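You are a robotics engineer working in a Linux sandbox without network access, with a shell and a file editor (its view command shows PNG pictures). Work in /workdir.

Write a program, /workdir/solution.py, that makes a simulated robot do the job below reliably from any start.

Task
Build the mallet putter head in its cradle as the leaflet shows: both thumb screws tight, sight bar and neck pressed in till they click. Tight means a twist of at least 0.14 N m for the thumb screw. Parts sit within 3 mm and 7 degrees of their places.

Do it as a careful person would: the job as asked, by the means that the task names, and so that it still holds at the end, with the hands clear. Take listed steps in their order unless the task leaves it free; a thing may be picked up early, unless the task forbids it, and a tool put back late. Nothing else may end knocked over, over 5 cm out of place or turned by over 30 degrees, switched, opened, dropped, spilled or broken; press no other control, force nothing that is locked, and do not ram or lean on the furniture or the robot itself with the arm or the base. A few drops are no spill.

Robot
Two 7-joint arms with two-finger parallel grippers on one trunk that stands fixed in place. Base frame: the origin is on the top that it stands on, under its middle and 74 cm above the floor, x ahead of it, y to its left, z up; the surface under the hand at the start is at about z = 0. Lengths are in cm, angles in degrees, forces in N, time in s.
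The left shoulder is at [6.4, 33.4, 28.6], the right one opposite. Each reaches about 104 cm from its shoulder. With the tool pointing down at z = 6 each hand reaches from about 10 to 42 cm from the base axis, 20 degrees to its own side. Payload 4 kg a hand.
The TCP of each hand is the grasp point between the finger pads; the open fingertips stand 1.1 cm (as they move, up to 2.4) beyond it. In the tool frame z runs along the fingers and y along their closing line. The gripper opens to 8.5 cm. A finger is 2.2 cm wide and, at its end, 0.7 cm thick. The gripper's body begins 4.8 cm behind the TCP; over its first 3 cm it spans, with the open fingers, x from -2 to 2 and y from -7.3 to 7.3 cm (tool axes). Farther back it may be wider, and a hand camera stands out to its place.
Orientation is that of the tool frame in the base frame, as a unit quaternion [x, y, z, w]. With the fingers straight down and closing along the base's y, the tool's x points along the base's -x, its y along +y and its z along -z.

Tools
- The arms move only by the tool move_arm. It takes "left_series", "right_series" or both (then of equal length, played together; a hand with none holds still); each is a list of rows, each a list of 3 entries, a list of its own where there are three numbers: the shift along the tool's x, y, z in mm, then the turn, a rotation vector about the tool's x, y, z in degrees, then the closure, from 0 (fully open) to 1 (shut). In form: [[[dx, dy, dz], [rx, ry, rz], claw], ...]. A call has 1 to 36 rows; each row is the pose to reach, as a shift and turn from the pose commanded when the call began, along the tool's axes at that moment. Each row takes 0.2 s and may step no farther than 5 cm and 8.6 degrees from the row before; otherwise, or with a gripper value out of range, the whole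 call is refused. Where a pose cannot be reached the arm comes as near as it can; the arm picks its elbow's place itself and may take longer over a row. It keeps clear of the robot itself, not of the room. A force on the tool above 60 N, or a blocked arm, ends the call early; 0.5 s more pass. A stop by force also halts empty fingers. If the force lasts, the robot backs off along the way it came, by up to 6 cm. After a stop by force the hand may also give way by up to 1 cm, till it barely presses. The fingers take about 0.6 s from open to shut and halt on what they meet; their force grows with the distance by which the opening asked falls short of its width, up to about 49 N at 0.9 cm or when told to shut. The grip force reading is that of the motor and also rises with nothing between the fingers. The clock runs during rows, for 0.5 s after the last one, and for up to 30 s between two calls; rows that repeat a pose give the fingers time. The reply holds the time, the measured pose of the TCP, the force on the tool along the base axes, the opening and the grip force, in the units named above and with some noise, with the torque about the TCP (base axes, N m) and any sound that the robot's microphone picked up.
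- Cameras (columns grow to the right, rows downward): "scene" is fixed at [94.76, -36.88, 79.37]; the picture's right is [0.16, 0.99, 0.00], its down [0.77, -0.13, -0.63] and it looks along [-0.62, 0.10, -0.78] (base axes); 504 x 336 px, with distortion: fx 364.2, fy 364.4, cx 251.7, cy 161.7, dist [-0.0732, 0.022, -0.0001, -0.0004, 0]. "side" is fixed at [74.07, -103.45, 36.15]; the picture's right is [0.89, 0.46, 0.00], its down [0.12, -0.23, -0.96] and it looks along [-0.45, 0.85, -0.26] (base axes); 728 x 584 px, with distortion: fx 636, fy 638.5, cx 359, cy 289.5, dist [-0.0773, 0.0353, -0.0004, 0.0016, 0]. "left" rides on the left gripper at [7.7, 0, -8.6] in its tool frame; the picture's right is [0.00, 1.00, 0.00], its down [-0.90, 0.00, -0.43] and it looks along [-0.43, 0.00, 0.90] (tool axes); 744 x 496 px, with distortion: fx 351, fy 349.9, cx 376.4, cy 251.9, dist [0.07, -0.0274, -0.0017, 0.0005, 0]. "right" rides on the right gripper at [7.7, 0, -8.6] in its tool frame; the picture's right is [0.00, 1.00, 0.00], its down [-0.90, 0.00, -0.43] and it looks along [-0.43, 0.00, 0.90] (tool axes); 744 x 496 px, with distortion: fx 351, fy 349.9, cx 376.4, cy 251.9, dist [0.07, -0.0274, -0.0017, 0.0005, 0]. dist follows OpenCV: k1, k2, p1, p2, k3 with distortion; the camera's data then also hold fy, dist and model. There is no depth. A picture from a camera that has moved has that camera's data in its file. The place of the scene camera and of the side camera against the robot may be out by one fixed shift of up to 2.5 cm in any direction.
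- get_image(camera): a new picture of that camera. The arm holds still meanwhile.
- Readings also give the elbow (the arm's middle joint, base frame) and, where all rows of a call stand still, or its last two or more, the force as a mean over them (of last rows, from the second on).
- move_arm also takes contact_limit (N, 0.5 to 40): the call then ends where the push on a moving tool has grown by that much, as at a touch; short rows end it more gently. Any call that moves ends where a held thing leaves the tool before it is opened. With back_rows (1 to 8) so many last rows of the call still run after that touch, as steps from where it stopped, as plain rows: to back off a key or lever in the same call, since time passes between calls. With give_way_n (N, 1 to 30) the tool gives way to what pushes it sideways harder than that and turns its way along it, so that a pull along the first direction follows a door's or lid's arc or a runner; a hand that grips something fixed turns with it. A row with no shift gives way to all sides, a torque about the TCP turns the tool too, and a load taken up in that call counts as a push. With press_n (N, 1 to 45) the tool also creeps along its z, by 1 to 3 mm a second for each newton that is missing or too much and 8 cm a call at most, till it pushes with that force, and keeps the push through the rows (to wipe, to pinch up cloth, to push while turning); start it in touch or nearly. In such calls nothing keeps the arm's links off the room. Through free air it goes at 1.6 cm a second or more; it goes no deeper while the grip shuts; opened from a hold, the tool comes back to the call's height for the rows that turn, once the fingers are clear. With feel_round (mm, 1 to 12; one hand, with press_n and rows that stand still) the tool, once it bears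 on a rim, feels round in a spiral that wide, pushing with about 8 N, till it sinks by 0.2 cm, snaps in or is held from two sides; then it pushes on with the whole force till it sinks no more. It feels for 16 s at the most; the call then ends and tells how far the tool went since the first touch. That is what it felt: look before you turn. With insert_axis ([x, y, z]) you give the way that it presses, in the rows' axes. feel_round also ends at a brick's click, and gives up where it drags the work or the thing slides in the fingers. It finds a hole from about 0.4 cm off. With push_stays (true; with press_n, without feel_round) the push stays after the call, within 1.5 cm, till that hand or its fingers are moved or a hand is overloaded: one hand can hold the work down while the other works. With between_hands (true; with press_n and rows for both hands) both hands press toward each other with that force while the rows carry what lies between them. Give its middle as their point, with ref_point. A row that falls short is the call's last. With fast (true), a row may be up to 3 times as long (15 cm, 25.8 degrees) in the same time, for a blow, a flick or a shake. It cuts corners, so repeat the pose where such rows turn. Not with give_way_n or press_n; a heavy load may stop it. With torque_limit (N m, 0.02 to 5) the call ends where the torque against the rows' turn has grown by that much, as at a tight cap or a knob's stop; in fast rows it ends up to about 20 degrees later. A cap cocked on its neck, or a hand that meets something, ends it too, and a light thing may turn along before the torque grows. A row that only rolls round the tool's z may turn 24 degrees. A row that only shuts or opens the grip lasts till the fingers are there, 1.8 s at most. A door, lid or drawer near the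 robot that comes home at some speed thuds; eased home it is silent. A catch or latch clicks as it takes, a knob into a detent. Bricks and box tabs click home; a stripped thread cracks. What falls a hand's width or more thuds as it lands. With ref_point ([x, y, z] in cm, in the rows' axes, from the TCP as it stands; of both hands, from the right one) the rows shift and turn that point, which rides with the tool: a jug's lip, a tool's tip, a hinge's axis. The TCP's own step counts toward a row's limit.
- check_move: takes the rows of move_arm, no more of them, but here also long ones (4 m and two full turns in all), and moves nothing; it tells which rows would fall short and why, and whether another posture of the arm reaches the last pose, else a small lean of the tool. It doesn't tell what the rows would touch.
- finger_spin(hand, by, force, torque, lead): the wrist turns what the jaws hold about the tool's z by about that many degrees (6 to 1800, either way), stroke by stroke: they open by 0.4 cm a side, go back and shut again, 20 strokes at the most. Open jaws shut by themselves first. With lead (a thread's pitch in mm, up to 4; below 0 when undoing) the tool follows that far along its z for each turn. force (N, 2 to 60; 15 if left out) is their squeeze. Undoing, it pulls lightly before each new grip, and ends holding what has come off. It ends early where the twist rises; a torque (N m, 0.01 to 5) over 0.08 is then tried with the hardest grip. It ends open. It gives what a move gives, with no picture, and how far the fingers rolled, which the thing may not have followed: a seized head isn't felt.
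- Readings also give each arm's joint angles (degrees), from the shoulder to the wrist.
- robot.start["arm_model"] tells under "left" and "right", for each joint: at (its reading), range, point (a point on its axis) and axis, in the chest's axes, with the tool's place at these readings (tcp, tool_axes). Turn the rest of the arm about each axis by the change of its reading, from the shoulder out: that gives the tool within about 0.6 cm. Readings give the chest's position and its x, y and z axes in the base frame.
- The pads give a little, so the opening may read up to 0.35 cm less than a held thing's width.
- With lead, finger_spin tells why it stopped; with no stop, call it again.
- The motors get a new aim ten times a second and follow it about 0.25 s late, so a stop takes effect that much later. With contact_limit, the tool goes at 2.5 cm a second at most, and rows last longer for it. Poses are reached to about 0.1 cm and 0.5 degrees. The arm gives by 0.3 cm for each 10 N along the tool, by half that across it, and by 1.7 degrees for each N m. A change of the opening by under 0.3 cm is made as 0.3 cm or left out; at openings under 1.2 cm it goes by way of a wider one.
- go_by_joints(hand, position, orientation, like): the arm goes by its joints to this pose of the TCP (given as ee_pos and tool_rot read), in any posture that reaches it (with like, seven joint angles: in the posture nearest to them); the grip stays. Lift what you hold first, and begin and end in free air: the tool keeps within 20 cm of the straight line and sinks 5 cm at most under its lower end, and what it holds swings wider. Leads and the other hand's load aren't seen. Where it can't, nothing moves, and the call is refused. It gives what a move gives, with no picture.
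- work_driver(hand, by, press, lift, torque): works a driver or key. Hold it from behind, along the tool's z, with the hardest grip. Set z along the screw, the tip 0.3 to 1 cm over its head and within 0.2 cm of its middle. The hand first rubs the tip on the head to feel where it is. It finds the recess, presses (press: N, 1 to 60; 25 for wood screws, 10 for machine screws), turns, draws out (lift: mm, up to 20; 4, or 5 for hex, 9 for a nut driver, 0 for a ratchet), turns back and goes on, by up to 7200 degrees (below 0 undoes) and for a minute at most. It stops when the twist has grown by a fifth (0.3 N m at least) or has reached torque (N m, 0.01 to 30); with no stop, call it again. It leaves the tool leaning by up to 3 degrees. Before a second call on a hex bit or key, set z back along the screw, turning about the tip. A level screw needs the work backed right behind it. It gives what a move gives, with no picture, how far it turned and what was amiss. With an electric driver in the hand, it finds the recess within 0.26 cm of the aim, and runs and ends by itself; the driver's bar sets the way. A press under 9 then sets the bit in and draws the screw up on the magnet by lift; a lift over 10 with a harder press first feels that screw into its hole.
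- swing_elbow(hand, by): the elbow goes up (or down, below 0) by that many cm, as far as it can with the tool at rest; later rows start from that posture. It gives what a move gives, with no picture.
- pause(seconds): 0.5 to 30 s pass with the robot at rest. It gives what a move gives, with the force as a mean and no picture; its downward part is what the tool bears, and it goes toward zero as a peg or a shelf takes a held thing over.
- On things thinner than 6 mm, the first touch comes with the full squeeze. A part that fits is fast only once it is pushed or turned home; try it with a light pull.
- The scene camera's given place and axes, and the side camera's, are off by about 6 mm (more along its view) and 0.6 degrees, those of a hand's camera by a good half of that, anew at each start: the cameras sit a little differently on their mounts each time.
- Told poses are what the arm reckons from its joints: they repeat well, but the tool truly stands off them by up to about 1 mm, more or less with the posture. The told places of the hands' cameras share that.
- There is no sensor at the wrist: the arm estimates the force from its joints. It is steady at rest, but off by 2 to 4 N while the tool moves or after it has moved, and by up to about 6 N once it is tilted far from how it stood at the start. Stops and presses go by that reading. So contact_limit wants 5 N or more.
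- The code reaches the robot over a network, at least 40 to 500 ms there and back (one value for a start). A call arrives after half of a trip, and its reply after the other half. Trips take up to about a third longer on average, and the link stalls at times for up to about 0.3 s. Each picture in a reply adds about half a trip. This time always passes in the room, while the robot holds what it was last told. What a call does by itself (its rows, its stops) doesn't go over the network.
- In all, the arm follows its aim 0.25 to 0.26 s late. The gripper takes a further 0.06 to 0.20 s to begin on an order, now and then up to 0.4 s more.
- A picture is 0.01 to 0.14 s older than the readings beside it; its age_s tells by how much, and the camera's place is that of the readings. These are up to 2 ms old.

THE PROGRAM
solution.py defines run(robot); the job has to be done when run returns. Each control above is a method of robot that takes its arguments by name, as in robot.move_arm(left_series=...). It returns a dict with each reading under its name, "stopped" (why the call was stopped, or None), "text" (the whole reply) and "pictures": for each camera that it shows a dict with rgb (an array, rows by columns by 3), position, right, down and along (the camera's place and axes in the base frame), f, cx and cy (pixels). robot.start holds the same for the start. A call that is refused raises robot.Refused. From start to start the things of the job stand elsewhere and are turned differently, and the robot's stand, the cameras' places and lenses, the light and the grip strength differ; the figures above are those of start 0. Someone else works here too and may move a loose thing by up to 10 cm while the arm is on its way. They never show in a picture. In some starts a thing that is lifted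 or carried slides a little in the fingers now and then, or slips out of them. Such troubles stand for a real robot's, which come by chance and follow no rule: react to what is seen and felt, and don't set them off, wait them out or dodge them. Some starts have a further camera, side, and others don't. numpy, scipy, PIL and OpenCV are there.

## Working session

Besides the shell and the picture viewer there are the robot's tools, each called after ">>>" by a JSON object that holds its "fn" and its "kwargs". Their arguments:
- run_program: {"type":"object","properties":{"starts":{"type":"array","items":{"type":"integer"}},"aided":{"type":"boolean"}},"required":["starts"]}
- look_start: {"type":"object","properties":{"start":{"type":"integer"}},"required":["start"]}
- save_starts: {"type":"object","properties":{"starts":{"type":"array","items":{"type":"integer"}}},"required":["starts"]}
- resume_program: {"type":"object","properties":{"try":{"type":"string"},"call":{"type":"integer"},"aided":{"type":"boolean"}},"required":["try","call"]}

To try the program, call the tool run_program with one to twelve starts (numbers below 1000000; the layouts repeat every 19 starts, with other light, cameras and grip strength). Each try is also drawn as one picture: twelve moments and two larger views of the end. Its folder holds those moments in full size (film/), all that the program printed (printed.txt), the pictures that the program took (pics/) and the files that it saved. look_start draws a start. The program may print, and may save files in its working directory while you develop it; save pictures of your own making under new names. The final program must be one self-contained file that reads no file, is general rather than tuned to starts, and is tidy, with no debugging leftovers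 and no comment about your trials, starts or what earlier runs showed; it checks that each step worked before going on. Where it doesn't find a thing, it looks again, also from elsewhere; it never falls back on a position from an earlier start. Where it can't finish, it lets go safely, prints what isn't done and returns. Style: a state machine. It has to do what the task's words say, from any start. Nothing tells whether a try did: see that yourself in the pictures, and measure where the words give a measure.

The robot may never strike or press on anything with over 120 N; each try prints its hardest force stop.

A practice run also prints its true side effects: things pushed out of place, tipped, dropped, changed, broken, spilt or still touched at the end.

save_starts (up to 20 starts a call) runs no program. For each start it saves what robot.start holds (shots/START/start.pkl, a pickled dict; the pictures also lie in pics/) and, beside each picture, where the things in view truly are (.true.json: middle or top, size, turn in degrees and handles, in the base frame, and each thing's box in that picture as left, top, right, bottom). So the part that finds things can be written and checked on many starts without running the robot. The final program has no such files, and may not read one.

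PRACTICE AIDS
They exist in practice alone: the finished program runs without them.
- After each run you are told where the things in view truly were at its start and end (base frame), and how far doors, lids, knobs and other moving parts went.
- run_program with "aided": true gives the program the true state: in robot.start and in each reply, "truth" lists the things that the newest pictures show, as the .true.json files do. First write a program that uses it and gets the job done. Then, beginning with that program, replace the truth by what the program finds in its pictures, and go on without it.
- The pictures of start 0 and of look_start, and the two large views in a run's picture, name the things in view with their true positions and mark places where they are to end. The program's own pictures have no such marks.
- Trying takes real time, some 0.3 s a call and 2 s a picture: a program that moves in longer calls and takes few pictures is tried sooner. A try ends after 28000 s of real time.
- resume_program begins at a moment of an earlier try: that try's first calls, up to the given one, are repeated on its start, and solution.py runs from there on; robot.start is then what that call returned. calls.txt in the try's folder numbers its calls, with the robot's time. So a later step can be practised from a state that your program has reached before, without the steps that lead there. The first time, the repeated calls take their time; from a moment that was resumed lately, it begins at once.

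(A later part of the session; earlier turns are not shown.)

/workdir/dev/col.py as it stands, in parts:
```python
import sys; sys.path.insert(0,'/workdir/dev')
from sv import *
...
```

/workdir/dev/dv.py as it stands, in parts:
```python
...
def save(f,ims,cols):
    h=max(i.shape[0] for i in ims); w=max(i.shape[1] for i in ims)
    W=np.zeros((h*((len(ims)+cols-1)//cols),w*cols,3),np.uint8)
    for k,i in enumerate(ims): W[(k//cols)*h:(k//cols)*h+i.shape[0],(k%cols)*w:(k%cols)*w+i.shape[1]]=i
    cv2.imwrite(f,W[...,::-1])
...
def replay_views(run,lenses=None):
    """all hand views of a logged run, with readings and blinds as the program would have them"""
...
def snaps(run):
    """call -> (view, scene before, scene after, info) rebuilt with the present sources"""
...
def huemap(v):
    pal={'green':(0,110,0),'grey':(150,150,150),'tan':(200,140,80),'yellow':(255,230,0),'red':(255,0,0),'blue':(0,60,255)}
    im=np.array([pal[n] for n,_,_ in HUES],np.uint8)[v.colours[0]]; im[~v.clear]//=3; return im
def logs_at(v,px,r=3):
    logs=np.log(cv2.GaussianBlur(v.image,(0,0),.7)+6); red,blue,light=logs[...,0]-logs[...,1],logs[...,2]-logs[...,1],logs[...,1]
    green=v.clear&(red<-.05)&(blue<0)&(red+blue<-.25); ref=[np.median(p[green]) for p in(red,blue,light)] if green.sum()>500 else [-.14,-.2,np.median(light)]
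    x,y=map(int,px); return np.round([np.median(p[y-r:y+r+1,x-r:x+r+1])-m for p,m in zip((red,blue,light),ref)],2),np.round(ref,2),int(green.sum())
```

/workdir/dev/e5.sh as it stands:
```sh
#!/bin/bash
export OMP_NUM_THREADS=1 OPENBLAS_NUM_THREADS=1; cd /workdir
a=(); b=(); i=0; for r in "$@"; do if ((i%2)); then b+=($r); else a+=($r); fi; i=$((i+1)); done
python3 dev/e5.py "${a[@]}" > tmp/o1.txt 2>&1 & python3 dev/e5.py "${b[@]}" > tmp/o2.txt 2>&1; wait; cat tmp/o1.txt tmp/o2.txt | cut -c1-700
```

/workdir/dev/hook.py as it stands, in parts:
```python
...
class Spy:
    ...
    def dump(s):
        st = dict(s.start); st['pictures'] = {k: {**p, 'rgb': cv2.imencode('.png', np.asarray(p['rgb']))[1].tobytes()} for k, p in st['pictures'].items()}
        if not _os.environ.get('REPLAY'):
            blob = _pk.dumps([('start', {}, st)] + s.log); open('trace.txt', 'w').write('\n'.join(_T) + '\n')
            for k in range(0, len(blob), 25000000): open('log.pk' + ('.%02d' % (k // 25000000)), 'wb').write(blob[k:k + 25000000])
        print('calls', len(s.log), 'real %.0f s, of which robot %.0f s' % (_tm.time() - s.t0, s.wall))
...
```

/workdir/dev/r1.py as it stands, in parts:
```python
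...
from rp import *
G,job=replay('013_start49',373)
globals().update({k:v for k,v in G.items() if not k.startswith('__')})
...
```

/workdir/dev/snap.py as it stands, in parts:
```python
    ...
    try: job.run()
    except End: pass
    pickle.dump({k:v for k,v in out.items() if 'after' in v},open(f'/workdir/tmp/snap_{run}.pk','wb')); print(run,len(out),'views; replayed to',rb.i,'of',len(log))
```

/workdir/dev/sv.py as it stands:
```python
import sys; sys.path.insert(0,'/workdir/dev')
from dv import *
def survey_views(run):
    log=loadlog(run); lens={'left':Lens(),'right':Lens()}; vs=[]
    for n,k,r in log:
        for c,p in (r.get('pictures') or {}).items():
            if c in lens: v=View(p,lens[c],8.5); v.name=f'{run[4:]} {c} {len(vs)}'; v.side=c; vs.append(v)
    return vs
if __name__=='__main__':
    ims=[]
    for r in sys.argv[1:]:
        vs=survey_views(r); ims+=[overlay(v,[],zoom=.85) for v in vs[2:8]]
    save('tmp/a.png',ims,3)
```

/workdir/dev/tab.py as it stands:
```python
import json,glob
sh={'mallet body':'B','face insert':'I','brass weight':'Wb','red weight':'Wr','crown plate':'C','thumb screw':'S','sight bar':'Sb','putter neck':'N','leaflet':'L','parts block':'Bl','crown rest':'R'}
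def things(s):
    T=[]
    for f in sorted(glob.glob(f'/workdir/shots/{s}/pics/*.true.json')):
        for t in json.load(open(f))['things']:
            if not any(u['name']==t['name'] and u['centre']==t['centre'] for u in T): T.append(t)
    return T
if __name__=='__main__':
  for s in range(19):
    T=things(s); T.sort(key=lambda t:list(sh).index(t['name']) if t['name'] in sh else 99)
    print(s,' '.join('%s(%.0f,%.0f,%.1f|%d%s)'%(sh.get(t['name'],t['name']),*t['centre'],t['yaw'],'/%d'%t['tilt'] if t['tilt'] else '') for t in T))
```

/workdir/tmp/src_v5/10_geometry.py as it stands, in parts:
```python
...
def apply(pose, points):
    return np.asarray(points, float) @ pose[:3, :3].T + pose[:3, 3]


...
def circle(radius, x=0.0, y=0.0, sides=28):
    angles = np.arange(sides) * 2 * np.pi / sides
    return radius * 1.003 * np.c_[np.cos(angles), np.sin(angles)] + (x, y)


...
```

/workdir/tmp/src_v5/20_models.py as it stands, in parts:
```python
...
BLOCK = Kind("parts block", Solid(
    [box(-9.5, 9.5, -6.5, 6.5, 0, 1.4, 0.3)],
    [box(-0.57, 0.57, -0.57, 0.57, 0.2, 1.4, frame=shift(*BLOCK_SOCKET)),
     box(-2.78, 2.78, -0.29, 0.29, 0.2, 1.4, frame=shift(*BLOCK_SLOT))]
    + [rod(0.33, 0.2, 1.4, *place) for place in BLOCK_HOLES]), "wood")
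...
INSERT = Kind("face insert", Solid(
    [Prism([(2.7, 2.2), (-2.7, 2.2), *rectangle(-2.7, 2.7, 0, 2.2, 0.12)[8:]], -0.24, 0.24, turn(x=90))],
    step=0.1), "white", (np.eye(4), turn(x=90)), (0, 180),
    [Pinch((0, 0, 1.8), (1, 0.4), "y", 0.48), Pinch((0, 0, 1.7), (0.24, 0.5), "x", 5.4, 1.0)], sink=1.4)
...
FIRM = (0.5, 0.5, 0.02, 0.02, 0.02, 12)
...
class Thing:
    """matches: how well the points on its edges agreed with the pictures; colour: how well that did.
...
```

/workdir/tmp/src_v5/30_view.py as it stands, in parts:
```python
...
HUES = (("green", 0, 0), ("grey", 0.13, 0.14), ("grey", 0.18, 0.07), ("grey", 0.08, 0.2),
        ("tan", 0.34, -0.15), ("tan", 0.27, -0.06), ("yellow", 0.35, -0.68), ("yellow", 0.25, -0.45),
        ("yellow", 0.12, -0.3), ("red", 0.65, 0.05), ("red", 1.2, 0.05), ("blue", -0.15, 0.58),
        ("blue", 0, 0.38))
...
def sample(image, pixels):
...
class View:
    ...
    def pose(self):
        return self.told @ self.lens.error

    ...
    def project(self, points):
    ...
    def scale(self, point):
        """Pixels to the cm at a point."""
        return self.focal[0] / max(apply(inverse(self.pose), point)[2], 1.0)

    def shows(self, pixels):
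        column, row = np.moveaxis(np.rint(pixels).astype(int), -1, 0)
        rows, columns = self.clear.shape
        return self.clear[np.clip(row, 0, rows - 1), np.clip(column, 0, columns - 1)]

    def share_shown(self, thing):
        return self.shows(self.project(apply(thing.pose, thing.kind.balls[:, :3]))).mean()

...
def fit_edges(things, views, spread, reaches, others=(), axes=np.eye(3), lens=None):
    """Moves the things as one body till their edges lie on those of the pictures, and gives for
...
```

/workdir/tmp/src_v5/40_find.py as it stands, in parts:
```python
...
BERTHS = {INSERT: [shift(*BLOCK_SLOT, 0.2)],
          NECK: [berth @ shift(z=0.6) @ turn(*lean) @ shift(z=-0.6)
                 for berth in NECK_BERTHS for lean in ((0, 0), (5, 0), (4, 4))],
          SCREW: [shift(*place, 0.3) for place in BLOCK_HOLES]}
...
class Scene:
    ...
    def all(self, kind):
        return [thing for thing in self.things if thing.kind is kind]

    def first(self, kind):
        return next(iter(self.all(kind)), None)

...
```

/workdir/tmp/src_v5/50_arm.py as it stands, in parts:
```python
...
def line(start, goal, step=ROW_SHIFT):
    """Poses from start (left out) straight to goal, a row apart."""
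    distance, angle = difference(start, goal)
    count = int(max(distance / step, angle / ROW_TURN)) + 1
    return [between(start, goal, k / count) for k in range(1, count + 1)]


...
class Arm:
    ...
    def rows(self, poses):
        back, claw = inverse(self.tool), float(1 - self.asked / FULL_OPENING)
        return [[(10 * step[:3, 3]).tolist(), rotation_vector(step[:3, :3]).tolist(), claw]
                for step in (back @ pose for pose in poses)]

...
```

View /workdir/tmp/x.png

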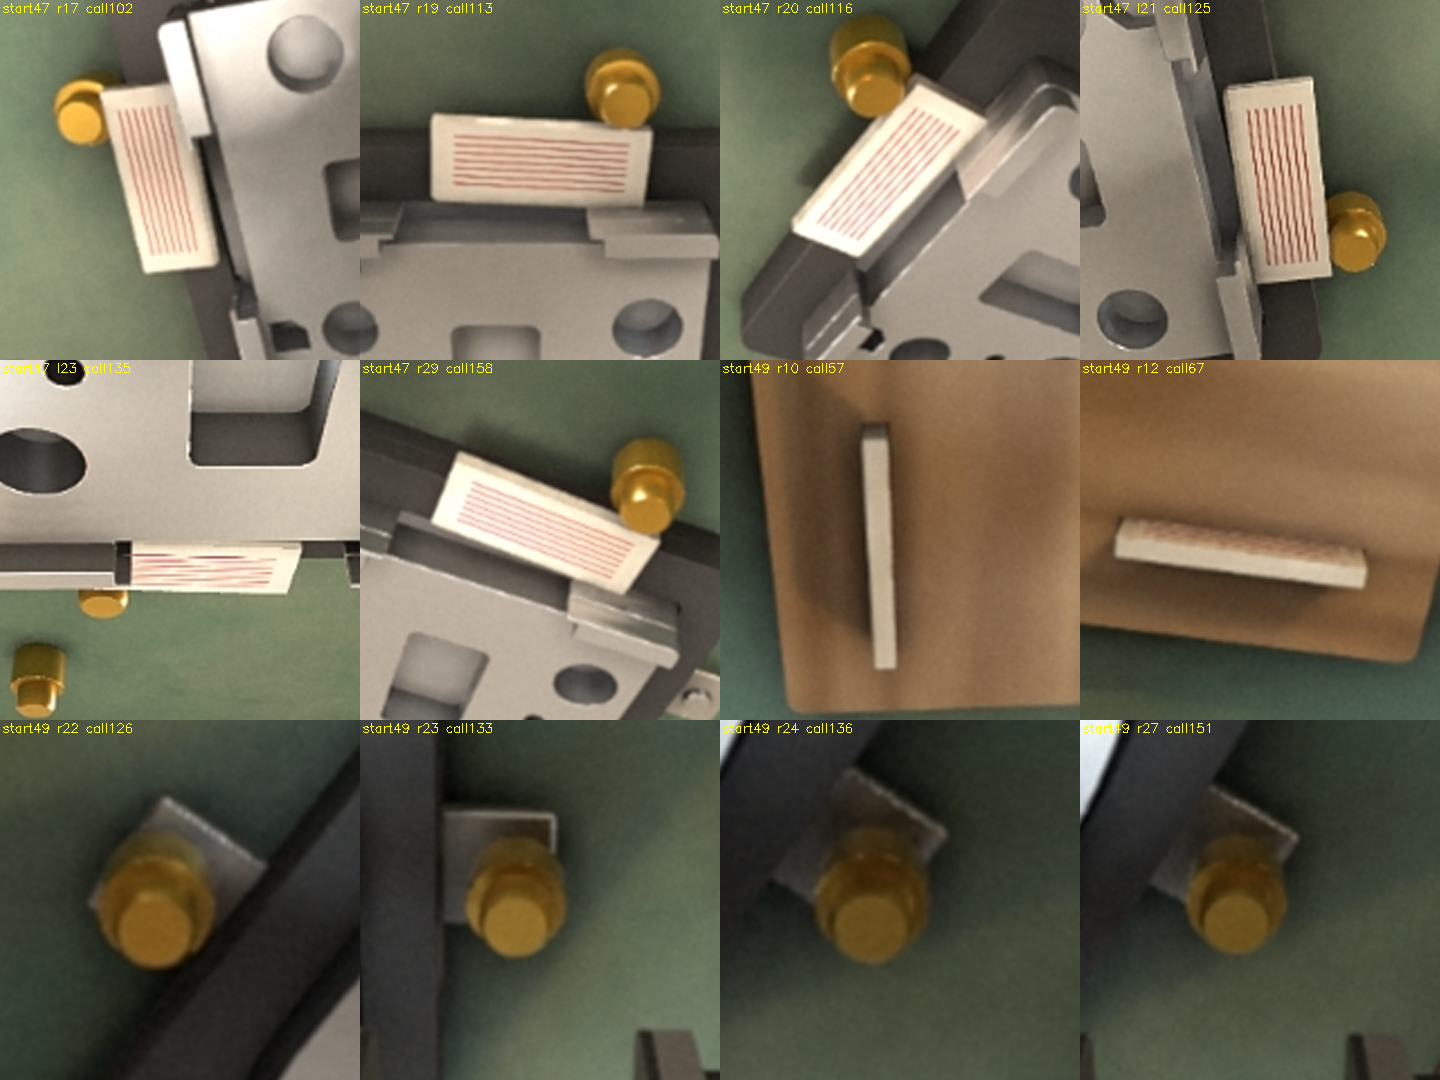

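```bash
cd /workdir && export OMP_NUM_THREADS=1 OPENBLAS_NUM_THREADS=1 && cat > tmp/a.py <<'EOF'
import sys; sys.path.insert(0,'/workdir/dev')
from dv import *
vs={v.call:v for v in replay_views('013_start49')}
ims=[]
for c in (7,12,57,62,67,72):
    v=vs[c]; p=v.project(np.array([51.24,-31.85,2.4])); q=v.project(np.array([52.8,-38,1.4]))
    if not v.shows(p): continue
    g=v.rgb.astype(float).sum(2); x,y=p.astype(int); w=g[y-6:y+7,x-6:x+7]; dy,dx=np.unravel_index(np.argmax(cv2.blur(w,(3,3))),w.shape); p=(x-6+dx,y-6+dy)
    print(c,'insert',logs_at(v,p,1),v.rgb[p[1],p[0]],'wood',logs_at(v,q,3)[0])
    ims+= [v.rgb[::2,::2],huemap(v)[::2,::2]]
save('tmp/x.png',ims,4)
EOF
python3 tmp/a.py; cat dev/col.py | head -40; cat dev/e5.py
```

```text
12 insert (array([0.17, 0.14, 0.64], dtype=float32), array([-0.16, -0.17,  4.81], dtype=float32), 172253) [234 234 229] wood [ 0.4  -0.19  0.03]
57 insert (array([0.26, 0.01, 0.34], dtype=float32), array([-0.16, -0.17,  4.85], dtype=float32), 171587) [193 176 148] wood [ 0.34 -0.07  0.12]
62 insert (array([0.26, 0.01, 0.42], dtype=float32), array([-0.16, -0.18,  4.83], dtype=float32), 213722) [210 190 161] wood [ 0.44 -0.2  -0.06]
67 insert (array([0.25, 0.03, 0.44], dtype=float32), array([-0.16, -0.17,  4.86], dtype=float32), 141855) [213 197 171] wood [ 0.48 -0.26 -0.32]
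72 insert (array([0.25, 0.02, 0.35], dtype=float32), array([-0.16, -0.18,  4.85], dtype=float32), 161307) [192 175 149] wood [ 0.34 -0.07  0.13]
import sys; sys.path.insert(0,'/workdir/dev')
from sv import *
from tab import things
KIND={k.name:k for k in list(STOCK)+[LEAFLET]}
def calib(vs):
    P_=open_pads()
    for side in ('left','right'):
        ws=[v for v in vs if v.side==side]; l=ws[0].lens; keep=[(v.told,v.clear) for v in ws]
        for v in ws: v.told=MOUNT.copy(); v.clear=np.ones_like(v.clear); v.clear[-4:]=0
        fit_edges(P_,np.eye(4),ws,[1e-4]*6,(30,20,14,9,6,4,3,2,2),lens=l)
        for v,(t,c) in zip(ws,keep): v.told=t; v.clear=c
def logs(im):
    l=np.log(im+6); return np.stack([l[...,0]-l[...,1],l[...,2]-l[...,1],l[...,1]],-1)
def matcol(v):
    f=logs(v.image[::4,::4])[v.clear[::4,::4]>0]; g=(f[:,0]+f[:,1]<-.25)&(f[:,0]<-.05)&(f[:,1]<0); return np.median(f[g],0),f[g]
if __name__=='__main__':
  import collections
  D=collections.defaultdict(list); rng=np.random.default_rng(0)
  for s in (19,20,21,22,23,24,26,27,30,31):
    vs=survey_views(f'008_start{s}'); calib(vs); T=things(s%19)
    for v in vs:
        m,g=matcol(v); F=logs(v.image)-m
        if v is vs[2] or v is vs[3]: print(s,v.side,m.round(2),end=' ')
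        for t in T:
            if t['name'] not in KIND or t['name'] in('leaflet','crown rest') or t['tilt']>12 and 'neck' not in t['name']: continue
            top=t['foot_top_z'][1]; pts={'mallet body':[(2.2,-1,0),(-2.2,-1,0),(0,4,0),(0,-3,0)],'crown plate':[(2.4,-1,0),(-2.4,-1,0)],'parts block':[(0,0,0),(-7,0,0),(7,-3,0)],'sight bar':[(.8,0,0),(-.8,0,0)],'putter neck':[(0,0,0)]}.get(t['name'],[(0,0,0)])
            if t['name']=='mallet body': top=1.8
            if t['name']=='crown plate': top=t['centre'][2]+.4
            if t['name']=='putter neck': top=1.3 if t['tilt']>50 else 5
            w=apply(flat(*t['centre'][:2],top,t['yaw']),pts); px=v.project(w); ok=v.shows(px)&(np.linalg.norm(w-v.eye,axis=1)<58)
            D[t['name']]+=list(sample(F.astype(np.float32),px)[ok])
        w=np.c_[rng.uniform(15,40,400),rng.uniform(-55,15,400),np.zeros(400)]
        ok=np.all([np.hypot(*(w[:,:2]-t['centre'][:2]).T)>(max(t['size'][:2])*.72+4) for t in T],0)&(np.hypot(*(w[:,:2]-(6,-33)).T)>16)
        px=v.project(w); D['mat']+=list(sample(F.astype(np.float32),px)[ok&v.shows(px)])
    print()
  cols={'mat':(0,140,0),'mallet body':(255,255,255),'crown plate':(60,60,255),'parts block':(200,120,60),'sight bar':(255,255,150),'putter neck':(0,255,255),'thumb screw':(255,0,255),'brass weight':(255,200,0),'red weight':(255,0,0),'face insert':(150,150,150)}
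  im=np.zeros((800,1900,3),np.uint8)
  for k,c in cols.items():
    for u,w,l in D[k]:
        r=1 if k=='mat' else 2
"""perception regression on aided snapshots: python3 dev/e5.py RUN.. ; prints problems and score ranges"""
import sys; sys.path.insert(0,'/workdir/dev')
from dv import *
from tab import sh
import collections
ST=collections.defaultdict(list); bad=0; N=0
for run in sys.argv[1:]:
    S,get=snaps(run); out=[]
    for c,s in S.items():
        if s['state'] not in('locate','inspect','search'): continue
        v,sc,_=get(c); T=[u for u in v.truth or [] if 'centre' in u]
        if not T: continue
        point=v.on_plane([v.middle+(0,-20)],1)[0]; before=list(sc.things)
        if s['part'] is not None and s['state']=='locate': sc.things[s['part']].scale=0
        review_things(sc,[v],point); find_things(sc,[v])
        def near(t):
            c_=[u for u in T if u['name']==t.kind.name]
            u=min(c_,key=lambda u:np.linalg.norm(t.centre-u['centre'])) if c_ else None
            return u,(np.linalg.norm(t.centre-u['centre']) if u else 99)
        for t in before:
            if t not in sc.things and near(t)[1]<1: out.append('#%d LOST %s%s'%(c,sh[t.kind.name],'(refound)' if any(np.linalg.norm(o.centre-t.centre)<1.5 for o in sc.all(t.kind)) else ''))
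        for t in sc.things:
            if t.seated or t.kind is LEAFLET: continue
            u,d=near(t); close=np.linalg.norm(t.centre-point)<9 and v.shows(v.project(t.centre))
            if t not in before and d>1.5: out.append('#%d FALSE %s %.2f/%.2f s%d'%(c,sh[t.kind.name],t.edges,t.colour,t.scale))
            elif close and t.kind.pinches:
                N+=1
                if d>.35 or abs(tilt_of(t.pose)-u['tilt'])>8: out.append('#%d %s d%.1f t%d/%s %.2f/%.2f'%(c,sh[t.kind.name],d,tilt_of(t.pose),u and u['tilt'],t.edges,t.colour))
                else: ST[sh[t.kind.name]].append((t.edges,t.colour,t.score))
    bad+=len(out); print(run,' | '.join(out),flush=True)
print('bad',bad,'of',N,' '.join('%s e%.2f c%.2f s%.2f/%.2f'%(k,*np.median(a,0),np.min(a,0)[2]) for k,a in ST.items()))
```

View /workdir/tmp/x.png

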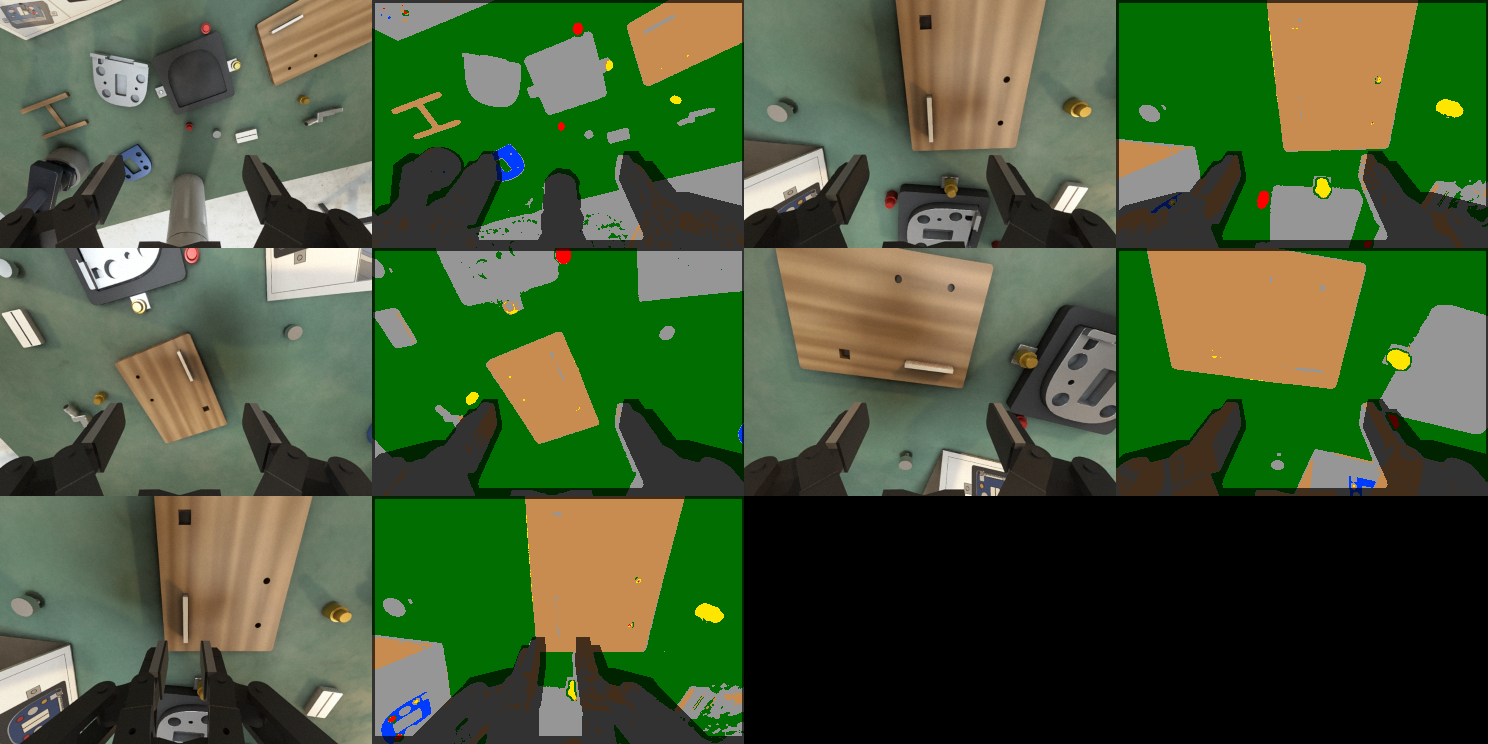

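```bash
cd /workdir && export OMP_NUM_THREADS=1 OPENBLAS_NUM_THREADS=1 && sleep 240; cat tmp/s1.txt tmp/s2.txt; ls -la tmp/snap*
```

```text
013_start47 99 views; replayed to 625 of 626
Traceback (most recent call last):
  File "/workdir/dev/snap.py", line 23, in <module>
    try: job.run()
         ~~~~~~~^^
  File "/workdir/runs/013_start45/solution.py", line 2442, in _jobrun
    name = state.__name__; _note(name.upper(), 't=%.0f' % job.rig.arms[0].readings['time']); state = state()
                                                                                                     ~~~~~^^
  File "/workdir/runs/013_start45/solution.py", line 2165, in pick
    self.hold = Hold(part.kind, inverse(transfer.grip.pose), self.rig.look(arm), self.scene.around(part, 0.0))
                ~~~~^^^^^^^^^^^^^^^^^^^^^^^^^^^^^^^^^^^^^^^^^^^^^^^^^^^^^^^^^^^^^^^^^^^^^^^^^^^^^^^^^^^^^^^^^^
  File "/workdir/runs/013_start45/solution.py", line 1185, in __init__
    self.imprint = Imprint(part, view, others, (inverse(self.pose) @ self.pads)[:3, 3])
                   ~~~~~~~^^^^^^^^^^^^^^^^^^^^^^^^^^^^^^^^^^^^^^^^^^^^^^^^^^^^^^^^^^^^^
  File "/workdir/runs/013_start45/solution.py", line 1169, in __init__
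    here, beside = (apply(inverse(thing.pose), view.eye + depths * view.rays(at))
    ^^^^^^^^^^^^
  File "/workdir/runs/013_start45/solution.py", line 1169, in <genexpr>
    here, beside = (apply(inverse(thing.pose), view.eye + depths * view.rays(at))
                                                                   ~~~~~~~~~^^^^
  File "/workdir/runs/013_start45/solution.py", line 611, in rays
    plane = cv2.undistortPoints(plane, np.eye(3), self.distortion)[:, 0]
            ~~~~~~~~~~~~~~~~~~~^^^^^^^^^^^^^^^^^^^^^^^^^^^^^^^^^^^
cv2.error: OpenCV(4.12.0) /io/opencv/modules/calib3d/src/undistort.dispatch.cpp:347: error: (-215:Assertion failed) CV_IS_MAT(_src) && CV_IS_MAT(_dst) && (_src->rows == 1 || _src->cols == 1) && (_dst->rows == 1 || _dst->cols == 1) && _src->cols + _src->rows - 1 == _dst->rows + _dst->cols - 1 && (CV_MAT_TYPE(_src->type) == CV_32FC2 || CV_MAT_TYPE(_src->type) == CV_64FC2) && (CV_MAT_TYPE(_dst->type) == CV_32FC2 || CV_MAT_TYPE(_dst->type) == CV_64FC2) in function 'cvUndistortPointsInternal'

013_start49 67 views; replayed to 408 of 409
013_start40 84 views; replayed to 549 of 550
013_start50 86 views; replayed to 567 of 568
-rw-r--r-- 1 agent agent   915039 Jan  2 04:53 tmp/snap_009_start23.pk
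-rw-r--r-- 1 agent agent  2384756 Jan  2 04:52 tmp/snap_010_start22.pk
-rw-r--r-- 1 agent agent   958065 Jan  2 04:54 tmp/snap_010_start23.pk
-rw-r--r-- 1 agent agent  1432357 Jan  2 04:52 tmp/snap_010_start30.pk
-rw-r--r-- 1 agent agent 24732582 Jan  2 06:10 tmp/snap_011_start23.pk
-rw-r--r-- 1 agent agent 17688418 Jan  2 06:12 tmp/snap_011_start27.pk
-rw-r--r-- 1 agent agent 19487753 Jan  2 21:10 tmp/snap_012_start22.pk
-rw-r--r-- 1 agent agent 19489203 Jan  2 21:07 tmp/snap_012_start24.pk
-rw-r--r-- 1 agent agent 10108766 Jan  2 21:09 tmp/snap_012_start26.pk
-rw-r--r-- 1 agent agent 19299831 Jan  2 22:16 tmp/snap_013_start40.pk
-rw-r--r-- 1 agent agent 22723136 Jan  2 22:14 tmp/snap_013_start47.pk
-rw-r--r-- 1 agent agent 15401187 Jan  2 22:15 tmp/snap_013_start49.pk
-rw-r--r-- 1 agent agent 19742858 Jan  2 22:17 tmp/snap_013_start50.pk
```

```bash
cd /workdir && export OMP_NUM_THREADS=1 OPENBLAS_NUM_THREADS=1 && sed -i 's/    except End: pass/    except (End,cv2.error): pass/' dev/snap.py && (python3 dev/snap.py 013_start45 013_start38 > tmp/s1.txt 2>&1 &) ; cat > dev/c2.py <<'EOF'
"""hue of the insert's top in its berth against the wood round it"""
import sys; sys.path.insert(0,'/workdir/dev')
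from dv import *
D=[];W=[]
def planes(v):
    logs=np.log(cv2.GaussianBlur(v.image,(0,0),.7)+6); red,blue,light=logs[...,0]-logs[...,1],logs[...,2]-logs[...,1],logs[...,1]
    green=v.clear&(red<-.05)&(blue<0)&(red+blue<-.25)
    return np.dstack([p-np.median(p[green]) for p in(red,blue,light)]).astype(np.float32) if green.sum()>500 else None
for run in sys.argv[1:]:
    S,get=snaps(run); rows=[]
    for c,s in S.items():
        b=[d for d in s['after'] if d['kind']=='parts block']; i=[d for d in s['after'] if d['kind']=='face insert' and not d['seated'] and not d['held']]
        if not b: continue
        v,_,sc=get(c); B=sc.first(BLOCK)
        if v.scale(B.centre)<9 or v.share_shown(B)<.4: continue
        F=planes(v)
        if F is None: continue
        pts=apply(B.pose,[(x,y,1.4) for x in np.linspace(-8,8,17) for y in (-2.5,-1,0,1,2)]); px=v.project(pts); w=sample(F,px)[v.shows(px)]
        if len(w)>10: W.append(w)
        if i and np.linalg.norm((B.pose@BERTHS[INSERT][0]-i[0]['pose'])[:3,3])<.6:
            t=Thing(INSERT,i[0]['pose']); fit_edges([t],[v],FIRM,(5,3,2,2),[B])
            px=v.project(apply(t.pose,[(x,0,2.2) for x in np.linspace(-2,2,9)]))
            if v.shows(px).all() and len(w)>10: D.append(np.median(sample(F,px),0)); rows.append('%s/%s'%(D[-1].round(2),np.median(w,0).round(2)))
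    print(run,' '.join(rows[:4]))
W=np.vstack(W); D=np.array(D); pickle.dump((D,W),open('/workdir/tmp/c2.pk','wb'))
im=np.zeros((700,1400,3),np.uint8)
for A,col,r in((W,(200,120,60),1),(D,(255,255,255),3)):
    for u,w,l in A:
        cv2.circle(im,(int(u*1000+50),int(300-w*1000)),r,col,-1); cv2.circle(im,(int(1000+l*400),int(300-w*1000)),r,col,-1)
for n,u,w in HUES: cv2.drawMarker(im,(int(u*1000+50),int(300-w*1000)),(0,255,0),0,12)
for k in range(-3,3): cv2.line(im,(0,300-k*100),(1400,300-k*100),(50,50,50)); cv2.putText(im,'%.1f'%(k/10),(0,300-k*100),0,.4,(255,255,0))
for k in range(6): cv2.line(im,(50+k*100,0),(50+k*100,700),(50,50,50))
cv2.line(im,(1000,0),(1000,700),(50,50,50))
save('/workdir/tmp/x.png',[im],1)
EOF
timeout 560 python3 dev/c2.py 009_start23 010_start30 011_start27 012_start22 012_start24 012_start26 013_start40 013_start47 013_start49 013_start50
```

```text
009_start23 [0.16 0.15 0.54]/[ 0.39 -0.2   0.  ] [0.2  0.08 0.29]/[ 0.39 -0.16 -0.04] [0.21 0.07 0.23]/[ 0.4  -0.16 -0.12]
010_start30 [0.15 0.2  0.56]/[ 0.38 -0.16  0.15] [0.15 0.19 0.54]/[ 0.39 -0.21  0.07] [ 0.25  0.03 -0.12]/[ 0.36 -0.11 -0.05] [ 0.24  0.04 -0.12]/[ 0.36 -0.1   0.04]
011_start27 [0.08 0.15 0.65]/[ 0.41 -0.2   0.08] [0.07 0.22 0.6 ]/[ 0.41 -0.19  0.07] [0.23 0.05 0.43]/[ 0.39 -0.12  0.06] [0.23 0.06 0.42]/[ 0.38 -0.11  0.1 ]
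012_start22 [0.21 0.06 0.49]/[ 0.39 -0.15 -0.06] [0.23 0.05 0.47]/[ 0.39 -0.15  0.03]
012_start24 [0.17 0.13 0.53]/[ 0.36 -0.15  0.09] [0.19 0.11 0.36]/[ 0.41 -0.2  -0.15] [0.2  0.08 0.07]/[ 0.4  -0.2  -0.19]
012_start26 [0.19 0.16 0.5 ]/[ 0.39 -0.19 -0.  ] [0.21 0.09 0.45]/[ 0.42 -0.21 -0.2 ] [0.21 0.08 0.34]/[ 0.42 -0.21 -0.22] [0.2  0.09 0.35]/[ 0.41 -0.2  -0.15]
013_start40 [0.25 0.01 0.13]/[ 0.38 -0.11 -0.12] [0.25 0.   0.11]/[ 0.41 -0.19 -0.27] [0.22 0.08 0.44]/[ 0.41 -0.14 -0.3 ]
013_start47 [0.19 0.1  0.55]/[ 0.38 -0.13 -0.04] [0.11 0.22 0.52]/[ 0.41 -0.19 -0.04] [0.2  0.09 0.53]/[ 0.39 -0.13 -0.01] [0.2  0.09 0.45]/[ 0.38 -0.13  0.07]
013_start49 [0.17 0.14 0.64]/[ 0.38 -0.17  0.12] [0.17 0.13 0.66]/[ 0.38 -0.17  0.14] [0.18 0.13 0.62]/[ 0.4  -0.2   0.04] [0.25 0.03 0.44]/[ 0.41 -0.19  0.04]
013_start50 [ 0.24 -0.    0.52]/[ 0.38 -0.16  0.06] [0.23 0.05 0.57]/[ 0.42 -0.19 -0.02]
```

View /workdir/tmp/x.png

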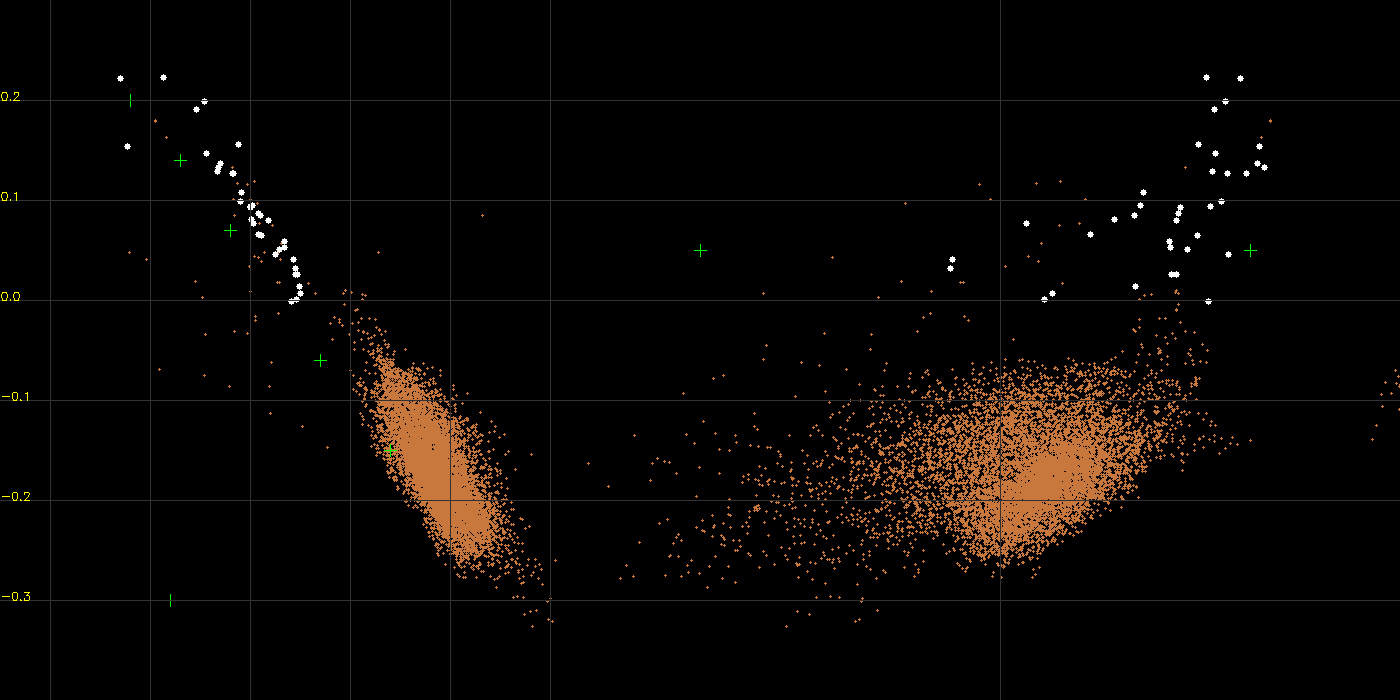

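```bash
cd /workdir && export OMP_NUM_THREADS=1 OPENBLAS_NUM_THREADS=1 && sleep 100; cat tmp/s1.txt; time timeout 470 dev/e5.sh 013_start47 013_start49 013_start40 013_start50 013_start45 013_start38
```

```text
013_start47 #20 Wr d0.4 t0/0 0.79/0.91 | #113 I d1.1 t0/90 0.42/0.44 | #125 I d1.2 t0/90 0.67/0.62 | #135 FALSE I 0.51/0.40 s7
013_start40 #366 LOST S
013_start45 #51 LOST Wb | #51 FALSE Wb 0.49/0.40 s15
bad 7 of 88 Wb e0.70 c0.85 s0.77/0.59 Wr e0.70 c0.90 s0.79/0.71 B e0.85 c0.95 s0.90/0.88 I e0.82 c0.77 s0.80/0.42 Sb e0.91 c0.82 s0.86/0.71 C e0.80 c0.95 s0.87/0.77 S e0.84 c0.85 s0.83/0.75 N e0.74 c0.92 s0.82/0.79
013_start49 #17 Wb d0.4 t0/0 0.80/0.78 | #57 LOST I | #126 Wb d0.5 t0/0 0.68/0.61 | #136 Wb d0.5 t0/0 0.67/0.69 | #146 Wb d0.5 t0/0 0.72/0.65
013_start50 
Traceback (most recent call last):
  File "/workdir/dev/e5.py", line 8, in <module>
    S,get=snaps(run); out=[]
          ~~~~~^^^^^
  File "/workdir/dev/dv.py", line 129, in snaps
    log=rawlog(run); S=pickle.load(open(f'/workdir/tmp/snap_{run}.pk','rb'))
                                   ~~~~^^^^^^^^^^^^^^^^^^^^^^^^^^^^^^^^^^^^
FileNotFoundError: [Errno 2] No such file or directory: '/workdir/tmp/snap_013_start38.pk'
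real	0m34.527s
user	0m42.160s
sys	0m1.002s
```

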